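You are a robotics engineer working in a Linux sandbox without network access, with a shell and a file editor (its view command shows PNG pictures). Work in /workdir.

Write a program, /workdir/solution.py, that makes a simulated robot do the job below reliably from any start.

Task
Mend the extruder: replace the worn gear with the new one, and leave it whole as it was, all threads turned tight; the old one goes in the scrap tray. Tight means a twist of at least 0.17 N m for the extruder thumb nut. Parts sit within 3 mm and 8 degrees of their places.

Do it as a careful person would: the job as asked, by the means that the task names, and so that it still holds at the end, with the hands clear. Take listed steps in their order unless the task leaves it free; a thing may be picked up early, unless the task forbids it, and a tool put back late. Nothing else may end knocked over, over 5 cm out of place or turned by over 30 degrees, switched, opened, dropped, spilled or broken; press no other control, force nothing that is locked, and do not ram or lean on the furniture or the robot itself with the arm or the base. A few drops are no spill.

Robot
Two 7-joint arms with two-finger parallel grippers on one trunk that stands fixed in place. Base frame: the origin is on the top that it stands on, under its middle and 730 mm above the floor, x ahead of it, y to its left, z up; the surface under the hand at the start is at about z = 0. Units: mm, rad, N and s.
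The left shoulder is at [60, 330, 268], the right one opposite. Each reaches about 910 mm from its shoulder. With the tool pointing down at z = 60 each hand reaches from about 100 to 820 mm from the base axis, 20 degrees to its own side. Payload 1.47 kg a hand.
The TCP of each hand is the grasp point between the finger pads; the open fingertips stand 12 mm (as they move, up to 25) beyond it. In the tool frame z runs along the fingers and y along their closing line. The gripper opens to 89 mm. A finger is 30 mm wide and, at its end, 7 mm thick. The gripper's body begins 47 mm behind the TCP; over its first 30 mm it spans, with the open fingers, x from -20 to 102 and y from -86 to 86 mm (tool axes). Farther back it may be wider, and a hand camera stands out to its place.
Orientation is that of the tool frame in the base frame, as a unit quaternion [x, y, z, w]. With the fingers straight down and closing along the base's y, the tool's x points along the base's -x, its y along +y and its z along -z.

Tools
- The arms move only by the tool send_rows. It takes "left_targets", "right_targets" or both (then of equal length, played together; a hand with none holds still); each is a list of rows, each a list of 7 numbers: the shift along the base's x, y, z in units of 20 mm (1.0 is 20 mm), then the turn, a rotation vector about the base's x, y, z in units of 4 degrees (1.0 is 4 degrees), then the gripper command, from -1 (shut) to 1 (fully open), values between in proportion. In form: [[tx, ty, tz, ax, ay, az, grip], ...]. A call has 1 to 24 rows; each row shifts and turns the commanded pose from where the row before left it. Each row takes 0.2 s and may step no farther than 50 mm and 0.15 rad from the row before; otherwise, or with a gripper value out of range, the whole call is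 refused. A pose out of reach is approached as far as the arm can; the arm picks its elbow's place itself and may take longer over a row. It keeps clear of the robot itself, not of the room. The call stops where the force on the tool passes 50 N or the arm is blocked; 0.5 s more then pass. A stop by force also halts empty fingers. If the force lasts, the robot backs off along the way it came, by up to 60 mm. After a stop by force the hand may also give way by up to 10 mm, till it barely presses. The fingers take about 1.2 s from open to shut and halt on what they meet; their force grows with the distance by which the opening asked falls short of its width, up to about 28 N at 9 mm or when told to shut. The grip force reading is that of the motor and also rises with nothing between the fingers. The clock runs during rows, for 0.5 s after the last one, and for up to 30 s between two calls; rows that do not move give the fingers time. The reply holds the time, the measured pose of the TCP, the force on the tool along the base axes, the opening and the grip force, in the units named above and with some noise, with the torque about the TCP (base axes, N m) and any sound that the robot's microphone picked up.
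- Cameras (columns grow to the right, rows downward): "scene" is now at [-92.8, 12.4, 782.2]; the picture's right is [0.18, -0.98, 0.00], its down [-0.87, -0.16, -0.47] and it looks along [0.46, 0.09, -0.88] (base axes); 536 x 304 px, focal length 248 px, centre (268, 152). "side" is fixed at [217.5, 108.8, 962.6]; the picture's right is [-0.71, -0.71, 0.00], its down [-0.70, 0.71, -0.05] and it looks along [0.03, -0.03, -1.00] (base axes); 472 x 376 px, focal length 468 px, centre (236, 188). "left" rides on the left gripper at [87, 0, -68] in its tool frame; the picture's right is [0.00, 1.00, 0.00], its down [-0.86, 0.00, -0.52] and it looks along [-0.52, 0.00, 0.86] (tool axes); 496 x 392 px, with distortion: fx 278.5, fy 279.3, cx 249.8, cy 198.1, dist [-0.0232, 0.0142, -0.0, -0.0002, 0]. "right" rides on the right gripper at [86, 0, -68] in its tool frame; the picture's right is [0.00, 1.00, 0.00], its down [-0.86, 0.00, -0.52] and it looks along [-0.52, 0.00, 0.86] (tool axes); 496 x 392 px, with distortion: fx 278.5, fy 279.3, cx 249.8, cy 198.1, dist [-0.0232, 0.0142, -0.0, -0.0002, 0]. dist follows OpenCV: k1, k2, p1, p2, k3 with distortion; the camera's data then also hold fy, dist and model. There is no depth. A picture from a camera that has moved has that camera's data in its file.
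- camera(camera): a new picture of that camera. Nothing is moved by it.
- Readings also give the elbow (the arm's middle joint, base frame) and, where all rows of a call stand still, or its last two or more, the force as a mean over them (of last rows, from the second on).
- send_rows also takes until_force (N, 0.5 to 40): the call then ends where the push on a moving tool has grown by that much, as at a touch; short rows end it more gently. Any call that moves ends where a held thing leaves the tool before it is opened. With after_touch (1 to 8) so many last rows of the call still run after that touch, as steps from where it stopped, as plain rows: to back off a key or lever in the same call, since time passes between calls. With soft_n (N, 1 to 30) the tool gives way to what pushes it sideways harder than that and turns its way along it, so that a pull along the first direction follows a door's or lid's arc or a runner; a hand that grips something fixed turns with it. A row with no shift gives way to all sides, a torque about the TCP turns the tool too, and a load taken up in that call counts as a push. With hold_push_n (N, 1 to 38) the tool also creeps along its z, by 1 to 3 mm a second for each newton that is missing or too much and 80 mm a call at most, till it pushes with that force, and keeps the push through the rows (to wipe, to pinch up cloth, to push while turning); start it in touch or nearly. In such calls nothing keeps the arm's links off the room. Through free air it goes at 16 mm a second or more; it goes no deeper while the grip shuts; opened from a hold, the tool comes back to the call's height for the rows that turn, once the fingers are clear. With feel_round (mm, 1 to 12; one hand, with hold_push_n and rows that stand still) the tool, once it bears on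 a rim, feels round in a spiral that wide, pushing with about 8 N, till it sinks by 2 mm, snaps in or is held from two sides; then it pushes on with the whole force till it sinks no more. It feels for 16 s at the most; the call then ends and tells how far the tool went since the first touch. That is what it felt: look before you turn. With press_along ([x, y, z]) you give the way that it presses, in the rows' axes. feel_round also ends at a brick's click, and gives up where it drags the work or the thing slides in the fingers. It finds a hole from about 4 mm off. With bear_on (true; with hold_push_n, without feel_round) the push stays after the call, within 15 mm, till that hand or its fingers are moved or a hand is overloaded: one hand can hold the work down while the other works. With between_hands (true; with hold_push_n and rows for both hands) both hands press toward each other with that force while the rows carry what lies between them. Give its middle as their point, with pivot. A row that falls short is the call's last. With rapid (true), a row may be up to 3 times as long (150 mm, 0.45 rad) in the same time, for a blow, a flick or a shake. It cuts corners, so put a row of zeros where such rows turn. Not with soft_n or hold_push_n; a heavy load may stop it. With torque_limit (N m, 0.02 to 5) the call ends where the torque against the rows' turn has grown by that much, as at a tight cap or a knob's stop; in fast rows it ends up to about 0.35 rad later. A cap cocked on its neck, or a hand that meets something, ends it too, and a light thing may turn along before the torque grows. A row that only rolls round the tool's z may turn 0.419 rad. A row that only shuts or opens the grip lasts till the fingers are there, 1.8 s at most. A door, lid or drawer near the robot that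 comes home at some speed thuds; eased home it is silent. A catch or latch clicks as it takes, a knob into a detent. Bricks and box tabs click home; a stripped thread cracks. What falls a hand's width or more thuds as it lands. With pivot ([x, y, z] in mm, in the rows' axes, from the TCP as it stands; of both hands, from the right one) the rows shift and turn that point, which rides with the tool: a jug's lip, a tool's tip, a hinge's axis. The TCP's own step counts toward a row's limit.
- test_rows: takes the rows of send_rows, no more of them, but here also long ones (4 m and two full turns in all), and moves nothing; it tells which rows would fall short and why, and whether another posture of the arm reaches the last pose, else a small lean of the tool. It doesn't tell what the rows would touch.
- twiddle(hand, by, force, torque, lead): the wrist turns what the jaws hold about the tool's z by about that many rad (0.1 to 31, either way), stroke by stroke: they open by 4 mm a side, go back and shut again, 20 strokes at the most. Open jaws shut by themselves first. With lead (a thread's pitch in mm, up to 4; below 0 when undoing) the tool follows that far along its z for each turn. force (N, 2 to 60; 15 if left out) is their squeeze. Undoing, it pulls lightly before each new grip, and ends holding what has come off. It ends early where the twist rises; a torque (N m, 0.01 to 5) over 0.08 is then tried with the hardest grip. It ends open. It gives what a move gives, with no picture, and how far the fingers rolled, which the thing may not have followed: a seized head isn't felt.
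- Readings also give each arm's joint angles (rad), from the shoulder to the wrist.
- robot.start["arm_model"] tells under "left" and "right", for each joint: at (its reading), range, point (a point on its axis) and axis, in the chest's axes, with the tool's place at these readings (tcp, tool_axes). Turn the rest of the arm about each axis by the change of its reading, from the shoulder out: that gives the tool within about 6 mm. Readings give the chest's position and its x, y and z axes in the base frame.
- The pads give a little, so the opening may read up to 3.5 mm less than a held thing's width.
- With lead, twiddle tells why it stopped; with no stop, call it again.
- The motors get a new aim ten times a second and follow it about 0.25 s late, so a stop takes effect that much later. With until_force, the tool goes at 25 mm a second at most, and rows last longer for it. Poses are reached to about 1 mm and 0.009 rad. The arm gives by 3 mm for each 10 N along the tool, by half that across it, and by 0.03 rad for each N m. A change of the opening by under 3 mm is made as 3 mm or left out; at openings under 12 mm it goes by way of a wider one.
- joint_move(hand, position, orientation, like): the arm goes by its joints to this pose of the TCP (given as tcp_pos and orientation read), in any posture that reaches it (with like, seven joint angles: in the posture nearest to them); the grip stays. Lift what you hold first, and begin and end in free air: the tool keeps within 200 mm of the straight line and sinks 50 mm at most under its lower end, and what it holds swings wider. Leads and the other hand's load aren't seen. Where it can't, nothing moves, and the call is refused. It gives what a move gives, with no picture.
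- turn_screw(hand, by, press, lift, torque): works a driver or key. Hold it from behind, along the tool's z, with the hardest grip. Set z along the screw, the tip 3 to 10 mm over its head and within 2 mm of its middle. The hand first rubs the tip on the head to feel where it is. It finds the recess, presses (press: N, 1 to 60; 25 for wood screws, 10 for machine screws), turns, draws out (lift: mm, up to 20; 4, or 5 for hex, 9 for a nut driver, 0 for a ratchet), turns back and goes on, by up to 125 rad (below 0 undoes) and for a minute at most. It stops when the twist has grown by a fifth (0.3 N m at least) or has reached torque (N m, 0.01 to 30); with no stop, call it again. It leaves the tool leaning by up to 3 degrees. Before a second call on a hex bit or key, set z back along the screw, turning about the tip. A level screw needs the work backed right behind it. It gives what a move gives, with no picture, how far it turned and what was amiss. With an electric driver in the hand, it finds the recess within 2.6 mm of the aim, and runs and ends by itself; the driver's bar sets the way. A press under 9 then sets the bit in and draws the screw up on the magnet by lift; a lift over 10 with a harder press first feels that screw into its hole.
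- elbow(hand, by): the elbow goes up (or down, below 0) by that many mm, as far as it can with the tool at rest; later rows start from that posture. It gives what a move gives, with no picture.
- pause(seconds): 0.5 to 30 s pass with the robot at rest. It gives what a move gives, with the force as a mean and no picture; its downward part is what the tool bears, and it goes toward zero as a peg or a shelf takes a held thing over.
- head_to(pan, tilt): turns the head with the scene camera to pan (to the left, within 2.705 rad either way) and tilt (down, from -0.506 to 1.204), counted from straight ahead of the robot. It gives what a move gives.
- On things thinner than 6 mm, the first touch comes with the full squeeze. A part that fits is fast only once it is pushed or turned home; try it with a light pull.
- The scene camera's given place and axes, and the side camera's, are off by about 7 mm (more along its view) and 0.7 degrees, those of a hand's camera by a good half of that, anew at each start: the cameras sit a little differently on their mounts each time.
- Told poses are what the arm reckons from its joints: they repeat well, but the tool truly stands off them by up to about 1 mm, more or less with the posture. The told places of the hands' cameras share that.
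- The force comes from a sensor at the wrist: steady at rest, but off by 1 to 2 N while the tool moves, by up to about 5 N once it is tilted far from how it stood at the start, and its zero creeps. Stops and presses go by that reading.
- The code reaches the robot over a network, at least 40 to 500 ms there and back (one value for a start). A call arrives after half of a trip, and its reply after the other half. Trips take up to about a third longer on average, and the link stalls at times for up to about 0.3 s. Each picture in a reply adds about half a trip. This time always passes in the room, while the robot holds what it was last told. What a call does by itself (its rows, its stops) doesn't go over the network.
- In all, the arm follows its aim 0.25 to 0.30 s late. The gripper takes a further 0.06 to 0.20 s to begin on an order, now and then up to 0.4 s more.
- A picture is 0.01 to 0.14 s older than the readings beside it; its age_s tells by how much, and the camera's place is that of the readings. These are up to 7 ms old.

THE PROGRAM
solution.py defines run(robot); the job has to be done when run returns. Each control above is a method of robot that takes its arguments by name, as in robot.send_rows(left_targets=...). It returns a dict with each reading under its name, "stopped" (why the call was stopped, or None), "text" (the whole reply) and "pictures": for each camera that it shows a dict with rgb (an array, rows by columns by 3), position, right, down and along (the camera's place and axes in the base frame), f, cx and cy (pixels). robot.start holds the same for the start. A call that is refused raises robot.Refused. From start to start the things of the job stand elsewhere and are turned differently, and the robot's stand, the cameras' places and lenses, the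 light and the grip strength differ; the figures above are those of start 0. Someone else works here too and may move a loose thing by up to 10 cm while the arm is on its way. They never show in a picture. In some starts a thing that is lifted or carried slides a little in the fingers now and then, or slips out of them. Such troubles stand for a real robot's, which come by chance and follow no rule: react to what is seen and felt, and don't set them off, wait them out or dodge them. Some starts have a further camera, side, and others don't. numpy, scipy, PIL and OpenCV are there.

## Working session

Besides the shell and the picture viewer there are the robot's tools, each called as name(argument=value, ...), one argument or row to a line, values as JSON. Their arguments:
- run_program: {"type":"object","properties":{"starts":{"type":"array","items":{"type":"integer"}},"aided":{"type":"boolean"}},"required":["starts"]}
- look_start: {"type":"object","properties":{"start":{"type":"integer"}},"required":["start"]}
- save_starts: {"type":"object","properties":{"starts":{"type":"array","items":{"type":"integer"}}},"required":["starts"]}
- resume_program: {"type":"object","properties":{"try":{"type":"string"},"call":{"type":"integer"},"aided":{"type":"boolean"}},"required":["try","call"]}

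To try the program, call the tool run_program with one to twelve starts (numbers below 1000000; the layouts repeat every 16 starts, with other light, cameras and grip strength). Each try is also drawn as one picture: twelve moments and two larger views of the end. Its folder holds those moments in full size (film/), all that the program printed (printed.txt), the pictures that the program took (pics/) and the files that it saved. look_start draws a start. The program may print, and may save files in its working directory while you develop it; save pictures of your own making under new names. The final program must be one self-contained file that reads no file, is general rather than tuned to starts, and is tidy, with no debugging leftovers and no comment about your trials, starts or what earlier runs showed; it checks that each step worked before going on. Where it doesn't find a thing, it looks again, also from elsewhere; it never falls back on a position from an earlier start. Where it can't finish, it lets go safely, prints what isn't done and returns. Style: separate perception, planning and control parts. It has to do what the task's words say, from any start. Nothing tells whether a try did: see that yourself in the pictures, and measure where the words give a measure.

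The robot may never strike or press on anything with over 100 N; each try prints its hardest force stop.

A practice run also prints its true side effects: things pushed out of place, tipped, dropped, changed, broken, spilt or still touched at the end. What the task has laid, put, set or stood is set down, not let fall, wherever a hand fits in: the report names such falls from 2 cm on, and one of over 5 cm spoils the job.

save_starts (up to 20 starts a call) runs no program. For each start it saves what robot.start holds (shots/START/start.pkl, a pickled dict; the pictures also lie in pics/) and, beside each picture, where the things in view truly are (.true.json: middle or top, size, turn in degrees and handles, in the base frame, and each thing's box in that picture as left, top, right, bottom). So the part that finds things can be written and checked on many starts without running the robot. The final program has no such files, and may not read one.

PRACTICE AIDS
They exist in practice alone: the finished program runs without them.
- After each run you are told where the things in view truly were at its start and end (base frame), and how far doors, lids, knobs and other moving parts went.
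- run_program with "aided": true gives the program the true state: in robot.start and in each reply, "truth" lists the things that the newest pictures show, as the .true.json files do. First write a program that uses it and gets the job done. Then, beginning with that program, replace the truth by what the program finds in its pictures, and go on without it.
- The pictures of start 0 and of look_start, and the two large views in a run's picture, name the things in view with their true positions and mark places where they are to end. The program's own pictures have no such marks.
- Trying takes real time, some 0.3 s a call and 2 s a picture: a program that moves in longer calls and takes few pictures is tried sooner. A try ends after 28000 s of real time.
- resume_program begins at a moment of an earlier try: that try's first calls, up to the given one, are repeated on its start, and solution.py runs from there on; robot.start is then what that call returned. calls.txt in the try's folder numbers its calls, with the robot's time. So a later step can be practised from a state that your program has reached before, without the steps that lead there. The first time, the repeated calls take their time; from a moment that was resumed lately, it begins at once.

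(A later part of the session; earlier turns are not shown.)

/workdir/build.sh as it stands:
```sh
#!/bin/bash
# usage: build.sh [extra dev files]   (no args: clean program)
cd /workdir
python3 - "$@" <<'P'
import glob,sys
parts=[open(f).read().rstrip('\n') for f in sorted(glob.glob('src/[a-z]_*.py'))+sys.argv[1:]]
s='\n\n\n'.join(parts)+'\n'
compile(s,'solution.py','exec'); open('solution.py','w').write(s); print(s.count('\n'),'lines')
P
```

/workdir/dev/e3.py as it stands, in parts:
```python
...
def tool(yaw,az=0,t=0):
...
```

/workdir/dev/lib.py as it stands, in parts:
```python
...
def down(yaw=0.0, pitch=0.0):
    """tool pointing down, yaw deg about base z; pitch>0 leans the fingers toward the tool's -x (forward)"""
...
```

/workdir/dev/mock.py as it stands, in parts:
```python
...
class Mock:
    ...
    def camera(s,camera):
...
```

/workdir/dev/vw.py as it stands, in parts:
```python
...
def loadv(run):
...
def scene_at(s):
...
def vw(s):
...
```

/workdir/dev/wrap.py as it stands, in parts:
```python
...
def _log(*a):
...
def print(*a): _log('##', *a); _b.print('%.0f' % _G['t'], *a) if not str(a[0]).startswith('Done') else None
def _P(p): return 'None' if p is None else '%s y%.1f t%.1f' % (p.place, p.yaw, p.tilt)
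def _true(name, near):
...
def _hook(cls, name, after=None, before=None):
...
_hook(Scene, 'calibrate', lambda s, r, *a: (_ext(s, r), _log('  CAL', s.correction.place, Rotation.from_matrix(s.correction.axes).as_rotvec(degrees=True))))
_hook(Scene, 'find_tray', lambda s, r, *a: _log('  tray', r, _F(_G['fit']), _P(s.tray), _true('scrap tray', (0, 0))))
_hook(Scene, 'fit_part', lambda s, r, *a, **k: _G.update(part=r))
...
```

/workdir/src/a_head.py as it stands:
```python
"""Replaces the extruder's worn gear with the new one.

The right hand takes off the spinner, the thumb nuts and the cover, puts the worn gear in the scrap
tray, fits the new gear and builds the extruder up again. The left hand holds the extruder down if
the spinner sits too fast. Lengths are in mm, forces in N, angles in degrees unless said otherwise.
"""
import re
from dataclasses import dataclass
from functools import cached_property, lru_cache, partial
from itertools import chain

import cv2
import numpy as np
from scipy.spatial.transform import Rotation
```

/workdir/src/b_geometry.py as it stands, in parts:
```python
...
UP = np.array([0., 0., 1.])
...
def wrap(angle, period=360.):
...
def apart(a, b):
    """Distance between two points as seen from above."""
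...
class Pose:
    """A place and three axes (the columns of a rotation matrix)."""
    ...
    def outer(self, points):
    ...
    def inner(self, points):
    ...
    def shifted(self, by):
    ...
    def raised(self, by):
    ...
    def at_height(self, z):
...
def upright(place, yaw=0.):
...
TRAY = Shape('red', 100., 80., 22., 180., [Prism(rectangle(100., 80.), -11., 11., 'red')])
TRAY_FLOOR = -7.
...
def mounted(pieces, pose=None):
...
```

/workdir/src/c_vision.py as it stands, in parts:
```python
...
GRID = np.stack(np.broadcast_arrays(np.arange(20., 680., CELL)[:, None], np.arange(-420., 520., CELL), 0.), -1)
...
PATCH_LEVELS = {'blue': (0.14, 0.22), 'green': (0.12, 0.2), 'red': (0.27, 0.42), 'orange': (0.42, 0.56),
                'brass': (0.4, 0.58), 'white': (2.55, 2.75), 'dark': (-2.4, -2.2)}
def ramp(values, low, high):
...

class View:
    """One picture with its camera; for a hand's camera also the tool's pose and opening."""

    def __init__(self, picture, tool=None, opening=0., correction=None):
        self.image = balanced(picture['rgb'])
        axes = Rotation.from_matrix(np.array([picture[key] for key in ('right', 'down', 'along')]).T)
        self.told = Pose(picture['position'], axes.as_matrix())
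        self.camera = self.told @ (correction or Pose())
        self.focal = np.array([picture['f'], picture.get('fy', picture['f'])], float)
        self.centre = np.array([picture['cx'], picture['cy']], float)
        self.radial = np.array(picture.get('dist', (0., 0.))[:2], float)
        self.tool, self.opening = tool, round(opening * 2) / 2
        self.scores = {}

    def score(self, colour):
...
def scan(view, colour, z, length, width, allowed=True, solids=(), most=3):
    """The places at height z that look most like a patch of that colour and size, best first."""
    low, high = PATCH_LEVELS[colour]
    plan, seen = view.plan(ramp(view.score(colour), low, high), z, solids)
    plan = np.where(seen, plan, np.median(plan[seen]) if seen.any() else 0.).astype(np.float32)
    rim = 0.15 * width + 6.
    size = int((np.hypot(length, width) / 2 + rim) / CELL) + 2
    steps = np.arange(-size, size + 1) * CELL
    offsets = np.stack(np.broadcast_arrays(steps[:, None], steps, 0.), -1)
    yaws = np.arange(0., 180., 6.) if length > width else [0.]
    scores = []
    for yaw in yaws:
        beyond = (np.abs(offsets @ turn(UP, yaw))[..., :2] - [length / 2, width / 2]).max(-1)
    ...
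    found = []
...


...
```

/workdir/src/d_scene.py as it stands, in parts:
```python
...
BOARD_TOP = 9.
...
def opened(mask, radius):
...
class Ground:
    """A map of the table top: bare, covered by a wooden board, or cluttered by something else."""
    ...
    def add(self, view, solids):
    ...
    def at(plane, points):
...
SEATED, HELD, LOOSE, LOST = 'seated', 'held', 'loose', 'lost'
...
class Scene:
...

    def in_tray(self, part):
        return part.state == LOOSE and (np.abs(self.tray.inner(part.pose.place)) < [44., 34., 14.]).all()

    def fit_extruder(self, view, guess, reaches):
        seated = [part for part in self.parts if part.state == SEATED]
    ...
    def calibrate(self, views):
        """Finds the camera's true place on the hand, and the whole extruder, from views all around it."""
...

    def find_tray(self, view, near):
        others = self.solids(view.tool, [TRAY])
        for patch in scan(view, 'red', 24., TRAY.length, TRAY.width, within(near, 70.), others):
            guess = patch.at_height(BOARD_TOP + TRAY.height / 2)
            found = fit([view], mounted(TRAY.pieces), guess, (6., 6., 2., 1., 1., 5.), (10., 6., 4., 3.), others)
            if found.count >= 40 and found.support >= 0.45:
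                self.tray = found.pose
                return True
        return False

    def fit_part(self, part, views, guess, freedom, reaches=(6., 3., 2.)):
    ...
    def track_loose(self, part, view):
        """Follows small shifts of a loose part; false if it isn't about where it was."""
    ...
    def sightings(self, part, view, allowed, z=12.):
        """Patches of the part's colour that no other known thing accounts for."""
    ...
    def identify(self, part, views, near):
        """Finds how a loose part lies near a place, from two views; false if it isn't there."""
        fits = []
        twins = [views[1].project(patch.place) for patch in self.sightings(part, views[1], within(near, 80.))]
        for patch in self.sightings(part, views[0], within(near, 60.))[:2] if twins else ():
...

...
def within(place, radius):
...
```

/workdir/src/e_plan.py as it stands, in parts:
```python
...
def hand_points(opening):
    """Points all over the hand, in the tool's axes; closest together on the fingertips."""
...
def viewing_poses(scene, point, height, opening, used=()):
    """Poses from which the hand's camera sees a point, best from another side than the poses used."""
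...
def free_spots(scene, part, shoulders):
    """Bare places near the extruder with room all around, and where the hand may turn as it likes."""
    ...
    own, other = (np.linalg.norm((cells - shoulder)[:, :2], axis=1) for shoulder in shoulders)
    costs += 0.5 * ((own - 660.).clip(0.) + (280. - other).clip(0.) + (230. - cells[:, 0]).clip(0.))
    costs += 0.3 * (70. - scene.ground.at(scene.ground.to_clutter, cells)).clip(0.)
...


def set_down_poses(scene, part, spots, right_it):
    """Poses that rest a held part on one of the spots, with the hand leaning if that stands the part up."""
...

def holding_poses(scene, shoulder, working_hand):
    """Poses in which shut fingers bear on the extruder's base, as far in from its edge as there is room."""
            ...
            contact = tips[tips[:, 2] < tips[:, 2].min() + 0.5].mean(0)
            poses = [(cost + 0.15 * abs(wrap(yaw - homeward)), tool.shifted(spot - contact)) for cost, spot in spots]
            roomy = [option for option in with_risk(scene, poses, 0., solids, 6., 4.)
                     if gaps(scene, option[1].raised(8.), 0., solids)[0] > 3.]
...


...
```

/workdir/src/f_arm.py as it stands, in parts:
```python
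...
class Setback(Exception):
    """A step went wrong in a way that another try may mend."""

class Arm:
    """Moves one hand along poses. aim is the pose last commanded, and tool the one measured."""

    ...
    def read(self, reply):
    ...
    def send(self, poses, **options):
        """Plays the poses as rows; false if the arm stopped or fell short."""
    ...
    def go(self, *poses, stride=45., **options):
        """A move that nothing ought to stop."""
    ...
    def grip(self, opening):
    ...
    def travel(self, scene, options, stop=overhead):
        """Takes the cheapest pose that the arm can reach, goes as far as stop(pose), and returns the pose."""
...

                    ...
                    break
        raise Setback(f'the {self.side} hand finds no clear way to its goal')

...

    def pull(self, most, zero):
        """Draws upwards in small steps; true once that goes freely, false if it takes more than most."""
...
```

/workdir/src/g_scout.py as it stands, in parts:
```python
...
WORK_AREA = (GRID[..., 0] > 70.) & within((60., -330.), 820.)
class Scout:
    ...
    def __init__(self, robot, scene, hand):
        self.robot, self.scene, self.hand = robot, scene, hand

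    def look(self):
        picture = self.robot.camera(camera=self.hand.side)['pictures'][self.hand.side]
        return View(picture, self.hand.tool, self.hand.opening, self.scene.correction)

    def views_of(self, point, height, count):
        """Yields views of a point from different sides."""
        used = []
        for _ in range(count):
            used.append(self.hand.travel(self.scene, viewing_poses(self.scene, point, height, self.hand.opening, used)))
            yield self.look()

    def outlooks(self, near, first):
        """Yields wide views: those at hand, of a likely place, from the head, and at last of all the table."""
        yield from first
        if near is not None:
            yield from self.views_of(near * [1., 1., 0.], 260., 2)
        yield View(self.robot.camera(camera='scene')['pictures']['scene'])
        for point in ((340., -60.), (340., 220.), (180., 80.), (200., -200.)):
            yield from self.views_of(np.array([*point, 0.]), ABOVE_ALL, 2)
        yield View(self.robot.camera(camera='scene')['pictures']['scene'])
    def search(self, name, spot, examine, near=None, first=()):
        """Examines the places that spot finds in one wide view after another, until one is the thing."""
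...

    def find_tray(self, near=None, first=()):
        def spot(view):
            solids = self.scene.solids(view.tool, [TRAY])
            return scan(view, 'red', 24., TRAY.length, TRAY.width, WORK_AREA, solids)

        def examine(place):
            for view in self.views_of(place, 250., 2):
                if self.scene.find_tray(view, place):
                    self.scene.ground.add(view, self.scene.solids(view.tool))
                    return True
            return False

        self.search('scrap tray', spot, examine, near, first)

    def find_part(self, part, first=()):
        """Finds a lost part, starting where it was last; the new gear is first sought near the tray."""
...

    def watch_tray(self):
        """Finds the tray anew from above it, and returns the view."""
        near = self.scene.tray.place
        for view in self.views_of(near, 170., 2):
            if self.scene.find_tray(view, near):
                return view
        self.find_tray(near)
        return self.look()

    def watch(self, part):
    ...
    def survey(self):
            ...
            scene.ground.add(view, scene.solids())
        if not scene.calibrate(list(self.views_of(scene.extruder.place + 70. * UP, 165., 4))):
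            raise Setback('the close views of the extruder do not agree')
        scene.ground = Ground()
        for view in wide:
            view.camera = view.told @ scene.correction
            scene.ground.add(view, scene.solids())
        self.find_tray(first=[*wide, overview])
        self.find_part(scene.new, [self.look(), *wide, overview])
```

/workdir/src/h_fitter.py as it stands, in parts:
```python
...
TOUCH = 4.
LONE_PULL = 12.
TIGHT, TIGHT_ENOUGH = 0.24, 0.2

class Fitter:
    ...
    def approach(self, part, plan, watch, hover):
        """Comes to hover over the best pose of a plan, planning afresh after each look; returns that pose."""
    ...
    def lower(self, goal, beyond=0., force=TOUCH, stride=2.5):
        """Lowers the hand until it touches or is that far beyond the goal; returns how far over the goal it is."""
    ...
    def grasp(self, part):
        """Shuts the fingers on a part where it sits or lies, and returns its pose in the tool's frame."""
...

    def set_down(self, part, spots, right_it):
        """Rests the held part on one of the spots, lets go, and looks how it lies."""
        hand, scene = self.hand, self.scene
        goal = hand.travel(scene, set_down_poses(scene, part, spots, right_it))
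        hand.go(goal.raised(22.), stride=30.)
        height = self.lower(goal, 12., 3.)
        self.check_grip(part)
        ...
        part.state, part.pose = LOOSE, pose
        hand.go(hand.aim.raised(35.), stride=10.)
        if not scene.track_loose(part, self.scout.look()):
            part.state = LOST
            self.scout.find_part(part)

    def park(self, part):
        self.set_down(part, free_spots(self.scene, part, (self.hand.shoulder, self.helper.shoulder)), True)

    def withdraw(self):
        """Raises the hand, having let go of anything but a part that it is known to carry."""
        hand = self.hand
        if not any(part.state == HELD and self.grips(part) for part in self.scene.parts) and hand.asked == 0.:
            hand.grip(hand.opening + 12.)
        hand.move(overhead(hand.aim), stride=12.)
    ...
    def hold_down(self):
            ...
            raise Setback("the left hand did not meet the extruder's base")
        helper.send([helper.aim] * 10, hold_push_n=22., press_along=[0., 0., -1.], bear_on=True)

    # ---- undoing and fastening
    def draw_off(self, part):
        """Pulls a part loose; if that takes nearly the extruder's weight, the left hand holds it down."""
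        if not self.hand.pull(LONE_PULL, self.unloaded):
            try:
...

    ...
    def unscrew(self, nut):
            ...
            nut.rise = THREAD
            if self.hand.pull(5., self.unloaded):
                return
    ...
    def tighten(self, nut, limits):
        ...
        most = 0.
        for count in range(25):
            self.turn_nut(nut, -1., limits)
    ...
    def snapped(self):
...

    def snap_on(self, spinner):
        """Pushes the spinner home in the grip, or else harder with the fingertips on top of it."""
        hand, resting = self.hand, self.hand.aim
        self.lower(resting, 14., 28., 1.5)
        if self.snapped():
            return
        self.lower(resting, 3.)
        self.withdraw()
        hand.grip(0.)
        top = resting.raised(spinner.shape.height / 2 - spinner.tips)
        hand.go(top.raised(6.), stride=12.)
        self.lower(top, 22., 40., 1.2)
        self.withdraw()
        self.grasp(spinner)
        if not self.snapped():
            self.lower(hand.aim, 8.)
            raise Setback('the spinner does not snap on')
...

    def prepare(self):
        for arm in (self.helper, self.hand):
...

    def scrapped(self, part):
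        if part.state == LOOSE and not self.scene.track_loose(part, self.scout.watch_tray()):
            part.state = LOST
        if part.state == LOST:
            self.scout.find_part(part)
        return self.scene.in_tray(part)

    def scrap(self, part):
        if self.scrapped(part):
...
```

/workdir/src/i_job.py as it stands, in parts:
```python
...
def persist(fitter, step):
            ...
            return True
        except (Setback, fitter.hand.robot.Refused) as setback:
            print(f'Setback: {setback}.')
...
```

```bash
cd /workdir; python3 - <<'E'
import re
def sub(f,a,b,n=1):
    p='src/'+f; s=open(p).read(); assert s.count(a)>=1,(f,a); assert n!=1 or s.count(a)==1,(f,a,s.count(a)); open(p,'w').write(s.replace(a,b))
# ---- vision
sub('c_vision.py','''class View:
    """One picture''','''def told_pose(picture):
    axes = Rotation.from_matrix(np.array([picture[key] for key in ('right', 'down', 'along')]).T)
    return Pose(picture['position'], axes.as_matrix())


class View:
    """One picture''')
sub('c_vision.py','''        axes = Rotation.from_matrix(np.array([picture[key] for key in ('right', 'down', 'along')]).T)
        self.told = Pose(picture['position'], axes.as_matrix())
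''','''        self.told = told_pose(picture)
''')
sub('c_vision.py','''    low, high = PATCH_LEVELS[colour]
    plan, seen = view.plan(ramp(view.score(colour), low, high), z, solids)
''','''    likeness = ramp(view.score(colour), *PATCH_LEVELS[colour])
    plan, seen = view.plan(likeness * (view.score('red') < 0.25) if colour == 'dark' else likeness, z, solids)
''')
# ---- scene
sub('d_scene.py','''    def in_tray(self, part):
        return part.state == LOOSE and (np.abs(self.tray.inner(part.pose.place)) < [44., 34., 14.]).all()

''','')
sub('d_scene.py','''    def find_tray(self, view, near):
        others = self.solids(view.tool, [TRAY])
        for patch in scan(view, 'red', 24., TRAY.length, TRAY.width, within(near, 70.), others):
            guess = patch.at_height(BOARD_TOP + TRAY.height / 2)
            found = fit([view], mounted(TRAY.pieces), guess, (6., 6., 2., 1., 1., 5.), (10., 6., 4., 3.), others)
            if found.count >= 40 and found.support >= 0.45:
                self.tray = found.pose
                return True
        return False
''','''    def track_tray(self, view, guess):
        """Fits the tray near the guess; false if it isn't about there."""
        found = fit([view], mounted(TRAY.pieces), guess, (6., 6., 2., 2., 2., 5.), (10., 6., 4., 3.),
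                    self.solids(view.tool, [TRAY]))
        if found.count >= 40 and found.support >= 0.45:
            self.tray = found.pose
        return found.count >= 40 and found.support >= 0.45

    def find_tray(self, view, near):
        found = scan(view, 'red', 24., TRAY.length, TRAY.width, within(near, 70.), self.solids(view.tool, [TRAY]))
        return any(self.track_tray(view, patch.at_height(BOARD_TOP + TRAY.height / 2)) for patch in found)

    def lies_in_tray(self, part, view):
        """Looks for something dark within the tray's red rim, and takes it for the part."""
        dark = (view.score('red') < 0.25) & (view.image.max(-1) < 130.)
        plan, seen = view.plan(dark.astype(np.uint8), self.tray.place[2] + TRAY.height / 2)
        inside = (np.abs(self.tray.inner(GRID + self.tray.place[2] * UP)[..., :2]) < [47., 37.]).all(-1)
        blob = opened((plan > 0) & seen & inside, 6.)
        if blob.any():
            part.state, part.pose = LOOSE, upright(GRID[blob].mean(0)).at_height(self.tray.place[2] + 3.)
        return blob.any()
''')
sub('d_scene.py','''        fits = []
        twins =''','''        if len(views) < 2:
            return False
        fits = []
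        twins =''')
# ---- plan
sub('e_plan.py','(own - 660.).clip(0.)','(own - 600.).clip(0.)')
sub('e_plan.py','''def holding_poses(''','''def scrapping_poses(scene, part):
    """Poses that rest a held part in the tray; where that overhangs its board, on the side that doesn't."""
    spots = [(0.4 * np.hypot(x, y), scene.tray.outer((x, y, TRAY_FLOOR)))
             for x, y in ((0., 0.), (18., 0.), (-18., 0.), (0., 10.), (0., -10.))]
    borne = [(cost + max(scene.ground.at(scene.ground.to_covered, spot), -70.), spot) for cost, spot in spots]
    return set_down_poses(scene, part, borne, False)


def holding_poses(''')
sub('e_plan.py','''            poses = [(cost + 0.15 * abs(wrap(yaw - homeward)), tool.shifted(spot - contact)) for cost, spot in spots]
''','''            wrist = scene.extruder.place - 300. * tool.axes[:, 2]
            awkward = 0.15 * abs(wrap(yaw - homeward)) + 0.2 * max(220. - wrist[0], 0.)
            poses = [(cost + awkward, tool.shifted(spot - contact)) for cost, spot in spots]
''')
# ---- arm
sub('f_arm.py','''class Arm:
''','''class NoWay(Setback):
    """None of the poses in question can be reached."""


class Arm:
''')
sub('f_arm.py',"raise Setback(f'the {self.side} hand finds no clear","raise NoWay(f'the {self.side} hand finds no clear")
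sub('f_arm.py','''    def pull(self, most, zero):''','''    def bear_down(self, force):
        """From a touch, sinks in small steps until the hand pushes that hard; the push then stays."""
        zero = self.force[2]
        for _ in range(16):
            self.go(self.aim.raised(-0.7))
            if self.force[2] - zero > force:
                return
        raise Setback(f'the {self.side} hand finds nothing firm to bear on')

    def pull(self, most, zero):''')
# ---- scout
sub('g_scout.py','820.)','710.)')
sub('g_scout.py','''        self.robot, self.scene, self.hand = robot, scene, hand

    def look(self):
        picture = self.robot.camera(camera=self.hand.side)['pictures'][self.hand.side]
        return View(picture, self.hand.tool, self.hand.opening, self.scene.correction)

    def views_of(self, point, height, count):
        """Yields views of a point from different sides."""
        used = []
        for _ in range(count):
            used.append(self.hand.travel(self.scene, viewing_poses(self.scene, point, height, self.hand.opening, used)))
            yield self.look()
''','''        self.robot, self.scene, self.hand = robot, scene, hand
        self.to_tool = told_pose(robot.start['pictures'][hand.side]).inner(hand.tool.place)

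    def look(self):
        """The camera's place is reckoned from the TCP, so that all its errors turn with the hand."""
        hand = self.hand
        picture = self.robot.camera(camera=hand.side)['pictures'][hand.side]
        place = hand.tool.place - told_pose(picture).axes @ self.to_tool
        return View({**picture, 'position': place}, hand.tool, hand.opening, self.scene.correction)

    def views_of(self, point, height, count):
        """Yields views of a point from different sides, as far as the arm gets there."""
        used = []
        for _ in range(count):
            options = viewing_poses(self.scene, point, height, self.hand.opening, used)
            try:
                used.append(self.hand.travel(self.scene, options))
            except NoWay:
                return
            yield self.look()
''')
sub('g_scout.py','''    def find_tray(self, near=None, first=()):
        def spot(view):
            solids = self.scene.solids(view.tool, [TRAY])
            return scan(view, 'red', 24., TRAY.length, TRAY.width, WORK_AREA, solids)

        def examine(place):
            for view in self.views_of(place, 250., 2):
                if self.scene.find_tray(view, place):
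                    self.scene.ground.add(view, self.scene.solids(view.tool))
                    return True
            return False

        self.search('scrap tray', spot, examine, near, first)
''','''    def spot_tray(self, near, height=250.):
        return any(self.scene.find_tray(view, near) for view in self.views_of(near, height, 2))

    def find_tray(self, near=None, first=()):
        def spot(view):
            solids = self.scene.solids(view.tool, [TRAY])
            return scan(view, 'red', 24., TRAY.length, TRAY.width, WORK_AREA, solids)

        self.search('scrap tray', spot, self.spot_tray, near, first)
''')
sub('g_scout.py','''    def watch_tray(self):
        """Finds the tray anew from above it, and returns the view."""
        near = self.scene.tray.place
        for view in self.views_of(near, 170., 2):
            if self.scene.find_tray(view, near):
                return view
        self.find_tray(near)
        return self.look()
''','''    def visit_tray(self):
        """Goes over the tray, wherever it is by now."""
        if not self.spot_tray(self.scene.tray.place, 170.):
            self.find_tray(self.scene.tray.place)

    def watch_tray(self):
        if not self.scene.track_tray(self.look(), self.scene.tray):
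            raise Setback('the scrap tray was not where it had been')

    def seen_in_tray(self, part):
        scene = self.scene
        self.visit_tray()
        views = chain([self.look()], self.views_of(scene.tray.place, 220., 2))
        return any(scene.track_tray(view, scene.tray) and scene.lies_in_tray(part, view) for view in views)
''')
sub('g_scout.py','''        if not scene.calibrate(list(self.views_of(scene.extruder.place + 70. * UP, 165., 4))):
            raise Setback('the close views of the extruder do not agree')
        scene.ground = Ground()
        for view in wide:
            view.camera = view.told @ scene.correction
            scene.ground.add(view, scene.solids())
        self.find_tray(first=[*wide, overview])
        self.find_part(scene.new, [self.look(), *wide, overview])
''','''        close = list(self.views_of(scene.extruder.place + 70. * UP, 165., 4))
        if len(close) < 3 or not scene.calibrate(close):
            raise Setback('the close views of the extruder do not agree')
        for view in wide:
            view.camera = view.told @ scene.correction
        self.find_tray(first=[*wide, overview])
        wide.insert(0, self.look())
        scene.ground = Ground()
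        for view in wide:
            scene.ground.add(view, scene.solids())
        self.find_part(scene.new, [*wide, overview])
''')
# ---- fitter
sub('h_fitter.py','''LONE_PULL = 12.
TIGHT, TIGHT_ENOUGH = 0.24, 0.2''','''LIGHT_PULL = 4.5
TIGHT, TIGHT_ENOUGH = 0.24, 0.185''')
sub('h_fitter.py','''    def set_down(self, part, spots, right_it):
        """Rests the held part on one of the spots, lets go, and looks how it lies."""
        hand, scene = self.hand, self.scene
        goal = hand.travel(scene, set_down_poses(scene, part, spots, right_it))
        hand.go(goal.raised(22.), stride=30.)
        height''','''    def set_down(self, part, goal):
        """Lowers the held part towards the goal until it rests, and lets go."""
        hand = self.hand
        height''')
sub('h_fitter.py','''        hand.go(hand.aim.raised(35.), stride=10.)
        if not scene.track_loose(part, self.scout.look()):
            part.state = LOST
            self.scout.find_part(part)

    def park(self, part):
        self.set_down(part, free_spots(self.scene, part, (self.hand.shoulder, self.helper.shoulder)), True)
''','''        hand.go(hand.aim.raised(35.), stride=10.)

    def park(self, part):
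        """Sets the held part down on a free spot, upright if possible, and looks how it lies."""
        hand, scene = self.hand, self.scene
        spots = free_spots(scene, part, (hand.shoulder, self.helper.shoulder))
        goal = hand.travel(scene, set_down_poses(scene, part, spots, True))
        hand.go(goal.raised(22.), stride=30.)
        self.set_down(part, goal)
        if not scene.track_loose(part, self.scout.look()):
            part.state = LOST
            self.scout.find_part(part)
''')
sub('h_fitter.py','''        helper.send([helper.aim] * 10, hold_push_n=22., press_along=[0., 0., -1.], bear_on=True)
''','''        helper.bear_down(20.)
''')
sub('h_fitter.py','''        """Pulls a part loose; if that takes nearly the extruder's weight, the left hand holds it down."""
        if not self.hand.pull(LONE_PULL, self.unloaded):''','''        """Pulls a part loose; unless it comes easily, the left hand holds the extruder down."""
        if not self.hand.pull(LIGHT_PULL, self.unloaded):''')
sub('h_fitter.py','if self.hand.pull(5., self.unloaded):','if self.hand.pull(LIGHT_PULL, self.unloaded):')
sub('h_fitter.py','range(25)','range(36)')
sub('h_fitter.py','''    def snap_on(self, spinner):
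        """Pushes the spinner home in the grip, or else harder with the fingertips on top of it."""
        hand, resting = self.hand, self.hand.aim
        self.lower(resting, 14., 28., 1.5)
        if self.snapped():
            return
        self.lower(resting, 3.)
        self.withdraw()
        hand.grip(0.)
        top = resting.raised(spinner.shape.height / 2 - spinner.tips)
        hand.go(top.raised(6.), stride=12.)
        self.lower(top, 22., 40., 1.2)
        self.withdraw()
        self.grasp(spinner)
        if not self.snapped():
''','''    def press(self, touch, force):
        """Pushes down from a touch with up to that force, and eases off again."""
        self.lower(touch, 0.7 * force, force, 1.5)
        self.hand.go(self.hand.aim.at_height(self.hand.tool.place[2]), stride=5.)

    def snap_on(self, spinner):
        """Pushes the spinner home in the grip, or else harder with the fingertips on top of it."""
        hand, resting = self.hand, self.hand.aim
        self.press(resting, 30.)
        if self.snapped():
            return
        self.lower(resting, 3.)
        self.withdraw()
        hand.grip(0.)
        top = resting.raised(spinner.shape.height / 2 - spinner.tips)
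        hand.go(top.raised(6.), stride=12.)
        self.press(top, 40.)
        self.withdraw()
        self.grasp(spinner)
        if not self.snapped():
''')
sub('h_fitter.py','''    def scrapped(self, part):
        if part.state == LOOSE and not self.scene.track_loose(part, self.scout.watch_tray()):
            part.state = LOST
        if part.state == LOST:
            self.scout.find_part(part)
        return self.scene.in_tray(part)

''','''    def scrapped(self, part):
        """Looks whether a part that is out of the hand lies in the tray; if it doesn't, it counts as lost."""
        if part.state in (SEATED, HELD):
            return False
        part.state = LOST
        return self.scout.seen_in_tray(part)

''')
sub('h_fitter.py','''        self.scout.watch_tray()
        floor = [(0.3 * abs(x), self.scene.tray.outer((x, 0., TRAY_FLOOR))) for x in (0., -15., 15.)]
        self.set_down(part, floor, False)
''','''        self.scout.visit_tray()
        self.set_down(part, self.approach(part, scrapping_poses, lambda _: self.scout.watch_tray(), 28.))
''')
sub('h_fitter.py','''def prepare(self):''','''def prepare(self):''')
sub('i_job.py','(Setback, fitter.hand.robot.Refused)','(Setback, ValueError, fitter.hand.robot.Refused)')
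sub('a_head.py','''The left hand holds the extruder down if
the spinner sits too fast. Lengths''','''The left hand holds the extruder down while
the spinner is pulled off. Lengths''')
E
cat > dev/t_tray.py <<'E'
exec(open('/workdir/dev/vw.py').read().split("if __name__")[0])
_fit=fit
def fit(*a,**k):
    global LF; LF=_fit(*a,**k); return LF
for run in sys.argv[1:]:
    D=loadv(run); out=[]
    for i,s in enumerate(D['shots']):
        if 'tool' not in s or s['state']['tray'] is None: continue
        sc=scene_at(s); v=vw(s)
        if apart(v.tool.place,sc.tray.place)>60: continue
        T={t['name']:t for t in s['truth']}; tt=T.get('scrap tray'); g=[t for n,t in T.items() if 'worn' in n]
        intray=bool(g and tt and apart(g[0]['centre'],tt['centre'])<50 and g[0]['centre'][2]<40)
        ok=sc.track_tray(v,sc.tray); b=sc.lies_in_tray(sc.worn,v)
        print(run[-7:],i,'z%.0f'%v.tool.place[2],ok,'%.2f/%d'%(LF.support,LF.count),'err',tt and (sc.tray.place-tt['centre']).round(0),'t%.0f/%s'%(sc.tray.tilt,tt and tt['tilt']),'blob',b,'true',intray, (sc.worn.pose.place-g[0]['centre']).round(0) if b and g else '', 'scan',[int(apart(p.place,g[0]['centre'])) for p in sc.sightings(sc.worn,v,True)] if intray else '')
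E
python3 dev/t_tray.py 010_start0 010_start2 010_start6 010_start12
```

```text
_start0 9 z250 True 0.91/176 err [-1. -0. -6.] t3/0 blob False true False  scan 
_start0 34 z170 True 0.93/176 err [ 2. -0. -4.] t1/0 blob False true False  scan 
_start0 35 z84 True 0.86/152 err [ 1. -1. -4.] t4/8 blob False true True  scan [11, 177, 206, 133]
_start0 36 z260 True 0.88/176 err [ 1. -0. -5.] t3/8 blob True true True [0. 2. 0.] scan [202, 3, 233, 218]
_start0 37 z150 True 0.82/176 err [ 1.  0. -3.] t4/8 blob True true True [1. 3. 3.] scan [5, 156, 255, 204]
_start0 38 z150 True 0.68/176 err [-1.  2. -3.] t4/8 blob True true True [1. 1. 2.] scan [4, 24, 264, 55]
_start0 39 z170 True 0.64/176 err [-1.  2. -4.] t3/7 blob True true True [-1.  1.  1.] scan [5, 267, 399, 23]
_start0 41 z150 True 0.94/176 err [ 0.  1. -2.] t2/7 blob True true True [2. 2. 3.] scan [3, 224, 157, 153]
_start0 42 z150 True 0.86/176 err [ 1.  3. -6.] t2/7 blob True true True [ 1.  2. -1.] scan [271, 6, 23, 58]
_start0 79 z169 True 0.81/172 err [ 2. -1. -3.] t4/7 blob True true True [1. 2. 2.] scan [6, 157, 223, 208]
_start0 80 z259 True 0.93/176 err [ 1.  0. -4.] t2/7 blob True true True [2. 2. 1.] scan [1, 156, 214, 64]
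_start0 81 z149 True 0.85/176 err [ 0.  1. -2.] t2/7 blob True true True [1. 2. 3.] scan [3, 222, 158, 251]
_start0 82 z149 True 0.82/176 err [-0.  3. -5.] t5/7 blob True true True [0. 1. 0.] scan [25, 61, 5, 35]
_start2 9 z250 True 0.94/176 err [-5. -2. -5.] t3/0 blob False true False  scan 
_start2 33 z170 True 0.82/176 err [-1. -4. -4.] t3/0 blob False true False  scan 
_start2 34 z85 True 0.88/140 err [-5. -2. -3.] t2/0 blob True true True [-4. -2. -3.] scan [16, 225, 272, 164]
_start2 35 z170 True 0.92/176 err [-4. -2. -4.] t2/0 blob True true True [-2. -1. -4.] scan [6, 204, 227, 185]
_start2 85 z170 True 0.81/176 err [-1. -4. -4.] t3/0 blob True true True [-1. -3. -4.] scan [7, 186, 319, 225]
_start2 86 z260 True 0.81/176 err [-1. -4. -6.] t3/0 blob True true True [-2.  1. -6.] scan [5, 241, 355, 226]
_start2 87 z150 True 0.78/176 err [-1. -4. -4.] t4/0 blob True true True [ 0. -2. -4.] scan [265, 10, 189, 182]
_start2 88 z151 True 0.90/176 err [-3. -1. -4.] t1/0 blob True true True [-2. -0. -4.] scan [8, 288, 234, 165]
_start6 9 z250 True 0.94/176 err [-4. -2. -8.] t3/0 blob False true False  scan 
_start6 31 z170 True 0.89/176 err [ 1. -1. -5.] t1/0 blob False true False  scan 
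_start6 32 z84 True 0.96/127 err [ 0. -1. -3.] t1/0 blob True true True [ 0. -1. -3.] scan [14, 182, 209, 277]
_start6 33 z170 True 0.86/176 err [ 1. -1. -5.] t2/0 blob True true True [ 0. -1. -5.] scan [7, 241, 200, 281]
_start6 71 z170 True 0.86/176 err [ 1. -1. -5.] t2/0 blob True true True [ 1. -1. -5.] scan [7, 340, 228, 204]
start12 9 z250 True 0.95/176 err [-0. -1. -4.] t0/8 blob False true False  scan 
start12 33 z226 True 0.75/176 err [ 2. -2. -4.] t2/8 blob False true False  scan 
start12 34 z82 True 0.86/157 err [ 1. -1. -1.] t3/7 blob True true True [ 3. -2.  0.] scan [11, 194, 212, 146]
start12 35 z260 True 0.94/176 err [ 1. -2. -4.] t1/7 blob True true True [ 2. -2. -2.] scan [2, 57, 81, 269]
start12 36 z149 True 0.91/129 err [ 2. -0. -1.] t2/7 blob True true True [ 2. -1.  1.] scan [4, 54, 209, 254]
start12 37 z149 True 0.77/176 err [ 4.  3. -7.] t5/7 blob True true True [ 4.  1. -5.] scan [9, 50, 277, 248]
start12 40 z150 True 0.74/176 err [ 1. -1. -2.] t4/7 blob True true True [ 2. -2.  1.] scan [10, 226, 176, 283]
start12 41 z149 True 0.90/135 err [ 1. -1. -3.] t2/7 blob True true True [ 2. -2. -0.] scan [2, 48, 385, 278]
start12 43 z150 True 0.89/176 err [ 3. -3. -5.] t5/7 blob True true True [ 4. -3. -2.] scan [202, 14, 90, 72]
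start12 44 z259 True 0.69/176 err [ 2.  1. -6.] t2/7 blob True true True [ 3. -1. -3.] scan [50, 6, 452, 368]
start12 51 z260 True 0.72/176 err [ 3. -1. -5.] t3/7 blob True true True [ 2. -3. -2.] scan [8, 56, 282, 110]
start12 52 z150 True 0.91/176 err [ 3. -2. -5.] t7/7 blob True true True [ 4. -3. -2.] scan [14, 72, 252, 235]
start12 53 z149 True 0.89/148 err [ 1. -1. -2.] t2/7 blob False true True  scan [2, 49, 237, 417]
start12 91 z170 True 0.82/176 err [ 0. -1. -3.] t1/7 blob True true True [ 3. -2. -0.] scan [6, 160, 78, 205]
start12 92 z260 True 0.90/176 err [-2. -1. -5.] t2/7 blob True true True [ 4.  1. -2.] scan [2, 50, 267, 404]
start12 93 z150 True 0.89/148 err [ 2. -1. -2.] t3/7 blob True true True [ 2. -1.  1.] scan [6, 215, 211, 54]
start12 94 z150 True 0.75/176 err [ 1.  1. -3.] t3/7 blob True true True [ 4. -1. -0.] scan [4, 49, 75, 166]
```

```bash
cd /workdir; python3 - <<'E'
def sub(f,a,b):
    p=f; s=open(p).read(); assert s.count(a)==1,(f,a,s.count(a)); open(p,'w').write(s.replace(a,b))
sub('src/d_scene.py','''        found = fit([view], mounted(TRAY.pieces), guess, (6., 6., 2., 2., 2., 5.), (10., 6., 4., 3.),
''','''        level = upright(guess.place, guess.yaw).at_height(BOARD_TOP + TRAY.height / 2)
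        found = fit([view], mounted(TRAY.pieces), level, (6., 6., 1.5, 1.5, 1.5, 5.), (10., 6., 4., 3.),
''')
sub('src/d_scene.py','self.track_tray(view, patch.at_height(BOARD_TOP + TRAY.height / 2))','self.track_tray(view, patch)')
sub('dev/wrap.py',"_hook(Scene, 'find_tray', lambda","_hook(Scene, 'lies_in_tray', lambda s, r, p, v: _log('  in tray', r, _P(p.pose), _true(p.name, s.tray.place)))\n_hook(Scene, 'track_tray', lambda")
E
python3 dev/t_tray.py 010_start0 010_start2 010_start6 010_start12 | awk '{print $4,$5}' | sort | head -4; cat dev/mock.py | head -150
```

```text
True 0.52/176
True 0.53/176
True 0.54/176
True 0.55/176
import sys,os,pickle,builtins
os.makedirs('/tmp/mock',exist_ok=True); os.chdir('/tmp/mock')
exec(compile(open('/workdir/solution.py').read(),'solution.py','exec'))
OPT=dict(a.split('=') for a in sys.argv[1:]); ST=pickle.load(open('/workdir/shots/0/start.pkl','rb'))
COL=dict(green=(40,150,60),orange=(230,110,25),white=(235,235,235),brass=(190,150,50),dark=(45,42,40),red=(150,22,18),blue=(25,70,150))
class Refused(Exception): pass
class Mock:
    Refused=Refused
    def __init__(s):
        s.sc=Scene(); c=s.sc; c.extruder=upright(eval(OPT.get('ext','(279,127,0)')),float(OPT.get('psi',-90))); c.tray=upright((402,-144,20),-90)
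        c.new.state,c.new.pose=LOOSE,upright((335,-52,19))
        if 'lying' in OPT: c.new.pose=Pose((335,-2.5,9),turn(UP,90)@turn((0,1,0),90))
        s.t={h:Pose(ST[h+'_tcp_pos'],Rotation.from_quat(ST[h+'_orientation']).as_matrix()) for h in('left','right')}
        s.w=dict(left=89.,right=89.); s.q={h:ST[h+'_joint angles'][-1] for h in s.t}; s.held=None; s.time=0; s.F=np.zeros(3); s.T=0; s.stuck=float(OPT.get('pull',9)); s.fast=True; s.lifts=0
        p=ST['pictures']['right']; s.mount=s.t['right'].inverse()@Pose(p['position'],np.array([p[k] for k in('right','down','along')]).T)
        s.start=dict(ST); s.start['pictures']=dict(scene=s.camera('scene')['pictures']['scene'])
    def camera(s,camera):
        p=dict(ST['pictures'][camera]); c=s.sc; tool=s.t['right']
        if camera=='right':
            m=tool@s.mount; p.update(position=m.place,right=m.axes[:,0],down=m.axes[:,1],along=m.axes[:,2])
        v=View(p); H,W=p['rgb'].shape[:2]; im=np.full((H*2,W*2,3),150,np.uint8); faces=[]
        def add(pc,pose,col,layer):
            o=pc.outline; n=len(o); lo,hi=pose.outer(np.c_[o,np.full(n,pc.bottom)]),pose.outer(np.c_[o,np.full(n,pc.top)])
            if v.camera.inner(np.r_[lo,hi])[:,2].min()>8: faces.append((layer,-np.linalg.norm(pose.outer(pc.middle)-v.camera.place),lo,hi,col))
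        add(Prism(rectangle(170,220),0,9),upright((318,-123,0)),(205,175,135),0); add(TRAY.body,c.tray,COL['red'],1); add(FOOT,c.extruder,(15,45,100),2); add(BASE,c.extruder,COL['blue'],3)
        for i,pc in enumerate(EXTRUDER[1:]): add(pc,c.extruder,COL.get(pc.colour,(170,170,175) if i>5 else (25,25,25)),5 if i==0 else 4 if i<3 else 6)
        for q in c.parts:
            pose=c.pose_of(q,tool); L=7 if q in(c.new,c.worn) else 8 if q is c.cover else 9; L+=5*(q.state==HELD)
            for pc in q.shape.pieces:
                if isinstance(pc,Prism): add(pc,pose,COL[pc.colour],L)
                elif (pose.inner(v.camera.place)[2]-pc.z)*pc.side>0: add(pc.ring,pose,(10,10,10),L+.5)
        if camera=='right':
            for pc in finger_pieces(round(s.w['right'])): add(pc,tool,(50,50,52),20)
        for _,_,lo,hi,col in sorted(faces,key=lambda f:f[:2]):
            a,b=[np.int32((v.project(x)*2+.5).clip(-9e3,9e3)*16) for x in(lo,hi)]
            for poly in [a,b]+[np.array([a[i-1],a[i],b[i],b[i-1]]) for i in range(len(a))]: cv2.fillPoly(im,[poly],col,cv2.LINE_8,4)
        p['rgb']=cv2.resize(im,(W,H),interpolation=cv2.INTER_AREA); return dict(pictures={camera:p},text='')
    def test_rows(s,**k): return dict(text='every row is in reach')
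    def floor(s,p): return 13 if abs(s.sc.tray.inner(p)[:2]).max()<40 else 9 if abs(p[0]-318)<85 and abs(p[1]+123)<110 else 0
    def release(s,drop=False):
        q,c=s.held,s.sc; s.held=None
        if q.state!=HELD: return
        p=s.t['right']@q.pose; q.state=LOOSE
        if not drop and apart(p.place,c.extruder.outer(q.seat.place))<3: q.state,q.rise=SEATED,q.rest; return
        if drop: p=Pose(p.place+[25,-70,0],turn(UP,33)@turn((0,1,0),float(OPT.get('fall',0))))
        p=upright(p.place,p.yaw) if p.tilt<40 else p if p.tilt>170 else Pose(p.place,turn(UP,bearing(p.axes[:,2]))@turn((0,1,0),90))
        q.pose=p.raised(s.floor(p.place)-lowest(q,p))
    def send_rows(s,left_targets=None,right_targets=None,**k):
        h='left' if left_targets else 'right'; stop=None; text=''; c=s.sc; assert len(left_targets or right_targets)<=24
        for r in left_targets or right_targets:
            r=np.array(r); d,a=r[:3]*20,r[3:6]*4; old=s.t[h]; s.time+=.2; ask=(r[6]+1)*44.5
            assert np.linalg.norm(d)<=50 and (np.linalg.norm(a)<=8.59 or np.linalg.norm(a)<=24 and np.linalg.norm(d)<.2 and np.linalg.norm(np.cross(a,old.axes[:,2]))<.02),r
            t=s.t[h]=Pose(old.place+d,Rotation.from_rotvec(a,degrees=True).as_matrix()@old.axes); sh=[60,330 if h=='left' else -330,0]
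            s.q[h]+=np.radians(a[2]-wrap(bearing(t.place-sh)-bearing(old.place-sh)))*(1 if h=='left' else -1); assert abs(s.q[h])<3.06
            if h=='left':
                s.w[h]=ask
                if 'until_force' in k and t.outer(hand_points(0))[:,2].min()<12: stop='touch'; break
                continue
            if ask>5 and s.held: s.release()
            if ask<5 and s.w[h]>5 and not s.held:
                for q in c.parts:
                    l=t.inner(c.pose_of(q).place)
                    if abs(l[0])<15 and abs(l[1])<7 and 12<l[2]<30: s.held=q; s.rel=t.inverse()@c.pose_of(q)
                if s.held and s.held.state==LOOSE: s.held.state,s.held.pose=HELD,s.rel
            q=s.held; s.w[h]=q.shape.width if q else ask; s.F[2]=s.T=0
            if not q: continue
            p=t@s.rel; seat=c.extruder@q.seat; up=p.place[2]-seat.place[2]
            if q.state==SEATED:
                if q.shape is NUT:
                    q.rise=min(q.rise+a[2]/360,6); s.T=max(-q.rise*360*.065,0)
                    if s.T>k.get('torque_limit',9): q.rise=-.002; stop='the torque grew'; break
                need=99 if q.shape is NUT and q.rise<6 else s.stuck*s.fast if q is c.spinner else 0
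                s.F[2]=-3.3*(up-q.rise)
                if -s.F[2]>need+.1: q.state,q.pose=HELD,s.rel; s.F[2]=0; s.fast&=q is not c.spinner
                elif s.F[2]>k.get('until_force',99):
                    if q is c.spinner and s.F[2]>22: q.rise=0; s.fast=True; text='heard: snap\n'
                    s.t[h]=t.raised(q.rise-up); s.F[2]=0; stop='touch'; break
            else:
                if str(int(old.place[2]<140<=t.place[2])*(s.lifts+1)) in OPT.get('drop','').split(','): s.lifts+=1; s.release(True); s.w[h]=0; stop='the held thing left the tool'; break
                s.lifts+=old.place[2]<140<=t.place[2]
                on=apart(p.place,seat.place)<2.5 and d[2]<0; gap=up-q.rest if on else lowest(q,p)-s.floor(p.place)
                if gap<0 and d[2]<0:
                    assert 'until_force' in k; s.t[h]=t.raised(-gap); stop='touch'
                    if on: q.state,q.rise=SEATED,q.rest
                    break
        o=dict(stopped=stop,time=s.time,text=text+("the commanded pose now lies on the row's line, as far along as the tool got" if stop=='touch' else '')); s.time+=.7
        for h,t in s.t.items(): o.update({h+'_tcp_pos':t.place.round(1),h+'_orientation':Rotation.from_matrix(t.axes).as_quat(),h+'_width':s.w[h],h+'_wrist_force':s.F.copy(),h+'_ft_torque':[0,0,s.T],h+'_joint angles':[0]*6+[s.q[h]]})
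        return o
m=Mock(); run(m); builtins.print([(p.name,p.state,round(p.rise,2)) for p in m.sc.parts],m.time)
```

```bash
cd /workdir; sed -i 's/level, (6., 6., 1.5, 1.5, 1.5, 5.), (10., 6., 4., 3.)/level, (6., 6., 2., 3., 3., 5.), (10., 6., 4., 3., 3.)/' src/d_scene.py; python3 dev/t_tray.py 010_start0 010_start2 010_start6 010_start12 > /tmp/o.txt; awk '{print $4,$5}' /tmp/o.txt | sort | head -4; grep -c "blob True" /tmp/o.txt;  grep -o "err \[[^]]*\] t[0-9]*/[0-9]" /tmp/o.txt | tr '\n' ' ' | sed 's/err //g; s/\. */ /g' | cut -c1-900; python3 - <<'E'
p='/workdir/dev/mock.py'; s=open(p).read()
s=s.replace("h+'_wrist_force':s.F.copy()","h+'_wrist_force':s.F.copy() if h=='right' else np.array([0,0,8*max(12-t.outer(hand_points(0))[:,2].min(),0)])")
open(p,'w').write(s)
E
./build.sh dev/wrap.py; python3 dev/mock.py pull=20; python3 dev/mock.py lying=1 drop=5,9 fall=90 'ext=(151,51,0)' psi=-73
```

```text
True 0.72/176
True 0.73/176
True 0.75/176
True 0.75/176
33
[-0 0 -4 ] t5/0 [ 2 -0 -3 ] t2/0 [ 1 -1 -3 ] t7/8 [ 1 -0 -3 ] t7/8 [ 1 0 -3 ] t6/8 [ 1 2 -1 ] t6/8 [-0 2 -2 ] t6/7 [ 1 1 -2 ] t3/7 [ 0 3 -3 ] t4/7 [ 2 -0 -2 ] t6/7 [ 2 1 -2 ] t3/7 [ 1 1 -1 ] t3/7 [-0 2 -3 ] t8/7 [-4 -1 -3 ] t5/0 [-1 -4 -3 ] t5/0 [-5 -2 -2 ] t2/0 [-4 -2 -3 ] t3/0 [-1 -4 -3 ] t5/0 [-1 -3 -3 ] t6/0 [-1 -4 -3 ] t5/0 [-3 -1 -3 ] t1/0 [-3 -1 -5 ] t6/0 [ 1 -1 -4 ] t2/0 [ 0 -0 -3 ] t1/0 [ 1 -1 -4 ] t3/0 [ 1 -1 -4 ] t2/0 [ 0 -0 -1 ] t2/8 [ 2 -1 -1 ] t6/8 [ 1 -1 -1 ] t4/7 [ 2 -1 -2 ] t4/7 [ 2 -0 -1 ] t4/7 [ 3 1 -4 ] t8/7 [ 2 -1 -2 ] t4/7 [ 1 -2 -2 ] t7/7 [ 2 -2 -4 ] t8/7 [ 1 0 -2 ] t5/7 [ 2 -1 -2 ] t10/7 [ 3 -2 -4 ] t9/7 [ 1 -1 -1 ] t3/7 [ 0 -1 -2 ] t1/7 [-0 -1 -1 ] t6/7 [ 2 -1 -1 ] t2/7 [ 1 -0 -2 ] t5/7 
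1790 lines
Traceback (most recent call last):
  File "solution.py", line 1785, in run
  File "solution.py", line 1692, in run
  File "solution.py", line 1749, in new
  File "solution.py", line 1352, in __init__
  File "solution.py", line 1207, in __init__
KeyError: 'right'

Traceback (most recent call last):
  File "solution.py", line 1785, in run
  File "solution.py", line 1692, in run
  File "solution.py", line 1749, in new
  File "solution.py", line 1352, in __init__
  File "solution.py", line 1207, in __init__
KeyError: 'right'
Traceback (most recent call last):
  File "/workdir/dev/mock.py", line 89, in <module>
    m=Mock(); run(m); builtins.print([(p.name,p.state,round(p.rise,2)) for p in m.sc.parts],m.time)
              ~~~^^^
  File "solution.py", line 1788, in run
KeyError: 'fitter'
Traceback (most recent call last):
  File "/workdir/dev/mock.py", line 89, in <module>
    m=Mock(); run(m); builtins.print([(p.name,p.state,round(p.rise,2)) for p in m.sc.parts],m.time)
              ~~~^^^
  File "solution.py", line 1788, in run
KeyError: 'fitter'
```

```bash
cd /workdir; python3 - <<'E'
def sub(f,a,b):
    p=f; s=open(p).read(); assert s.count(a)==1,(f,a,s.count(a)); open(p,'w').write(s.replace(a,b))
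sub('dev/mock.py',"dict(scene=s.camera('scene')['pictures']['scene'])","dict(scene=s.camera('scene')['pictures']['scene'],right=p)")
sub('src/d_scene.py',"            self.tray = found.pose\n","            self.tray = upright(found.pose.place, found.pose.yaw)\n")
sub('src/d_scene.py',"self.tray.inner(GRID + self.tray.place[2] * UP)","self.tray.inner(GRID)")
E
python3 dev/t_tray.py 010_start0 010_start2 010_start6 010_start12 | grep -c "blob True"; ./build.sh dev/wrap.py; python3 dev/mock.py pull=20 2>&1 | tail -8; python3 dev/mock.py lying=1 drop=5,9 fall=90 'ext=(151,51,0)' psi=-73 2>&1 | tail -12 | cut -c1-220
```

```text
33
1790 lines
634 Setback: the thumb nut 2 stood too high.
758 The extruder is mended.
cpu 13 calls 569 pics 78
[('spinner', 'seated', 0), ('thumb nut 1', 'seated', np.float64(-0.01)), ('thumb nut 2', 'seated', np.float64(-0.01)), ('cover', 'seated', 0.0), ('worn gear', 'loose', 0.0), ('new gear', 'seated', 0.0)] 758.6000000000245
287 Setback: the right hand was stopped on its way (the held thing left the tool).
393 Setback: the right hand was stopped on its way (the held thing left the tool).
451 Setback: the cover is nowhere to be seen.
507 Setback: the cover is nowhere to be seen.
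575 Setback: the cover is nowhere to be seen.
644 Setback: the cover is nowhere to be seen.
722 Setback: the cover is nowhere to be seen.
778 Setback: the cover is nowhere to be seen.
778 Not done: fit the cover; fit the thumb nut 1; fit the thumb nut 2; fit the spinner; see that the worn gear is still in the tray.
cpu 93 calls 908 pics 260
[('spinner', 'loose', 0.0), ('thumb nut 1', 'loose', np.float64(6.0)), ('thumb nut 2', 'loose', np.float64(6.0)), ('cover', 'loose', 0.0), ('worn gear', 'loose', 0.0), ('new gear', 'seated', 0.0)] 778.2000000000309
```

```bash
cd /workdir; grep -B4 "stood too high" /tmp/mock/log.txt | cut -c1-150; python3 dev/mock.py pull=20 >/dev/null 2>&1;  grep -B3 "stood too high" /tmp/mock/log.txt | cut -c1-150; grep " rise [a-z]" /tmp/mock/log.txt | cut -c1-80; python3 dev/mock.py lying=1 drop=5,8 fall=90 'ext=(151,51,0)' psi=-73 2>&1 | tail -12 | cut -c1-220
```

```text
 475  632.6 level thumb nut 2 1.00/78 [ 3.1 -0.2 -23. ] y179.5 t0.1
 475  632.6 outline thumb nut 2 1.00/79 [ 3.1 -0.2 -23. ] y179.5 t0.4 change [ 0. 0. -0.] y0.0 t0.4 
 476  633.7 > r 2 [ 0. 0. 23.] r0  = [279.1 165.5 150. ] y-190 l0.0 q75 F [0. 0. 0.] T0.00 w25.0 
 476  633.7 ## Setback: the thumb nut 2 stood too high.
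 263  326.0 rise new gear 0.3 1.00/49 
 286  348.9 rise cover 0.5 0.98/108 
 344  438.7 rise thumb nut 1 -0.9 0.96/84 
 402  528.5 rise thumb nut 2 3.1 1.00/84 
 541  731.6 rise thumb nut 2 1.6 0.99/84 
 564  754.5 rise spinner 0.2 1.00/66 
287 Setback: the right hand was stopped on its way (the held thing left the tool).
368 Setback: the right hand was stopped on its way (the held thing left the tool).
655 The extruder is mended.
cpu 14 calls 528 pics 95
[('spinner', 'seated', 0), ('thumb nut 1', 'seated', np.float64(-0.01)), ('thumb nut 2', 'seated', np.float64(-0.01)), ('cover', 'seated', 0.0), ('worn gear', 'loose', 0.0), ('new gear', 'seated', 0.0)] 655.5000000000089
```

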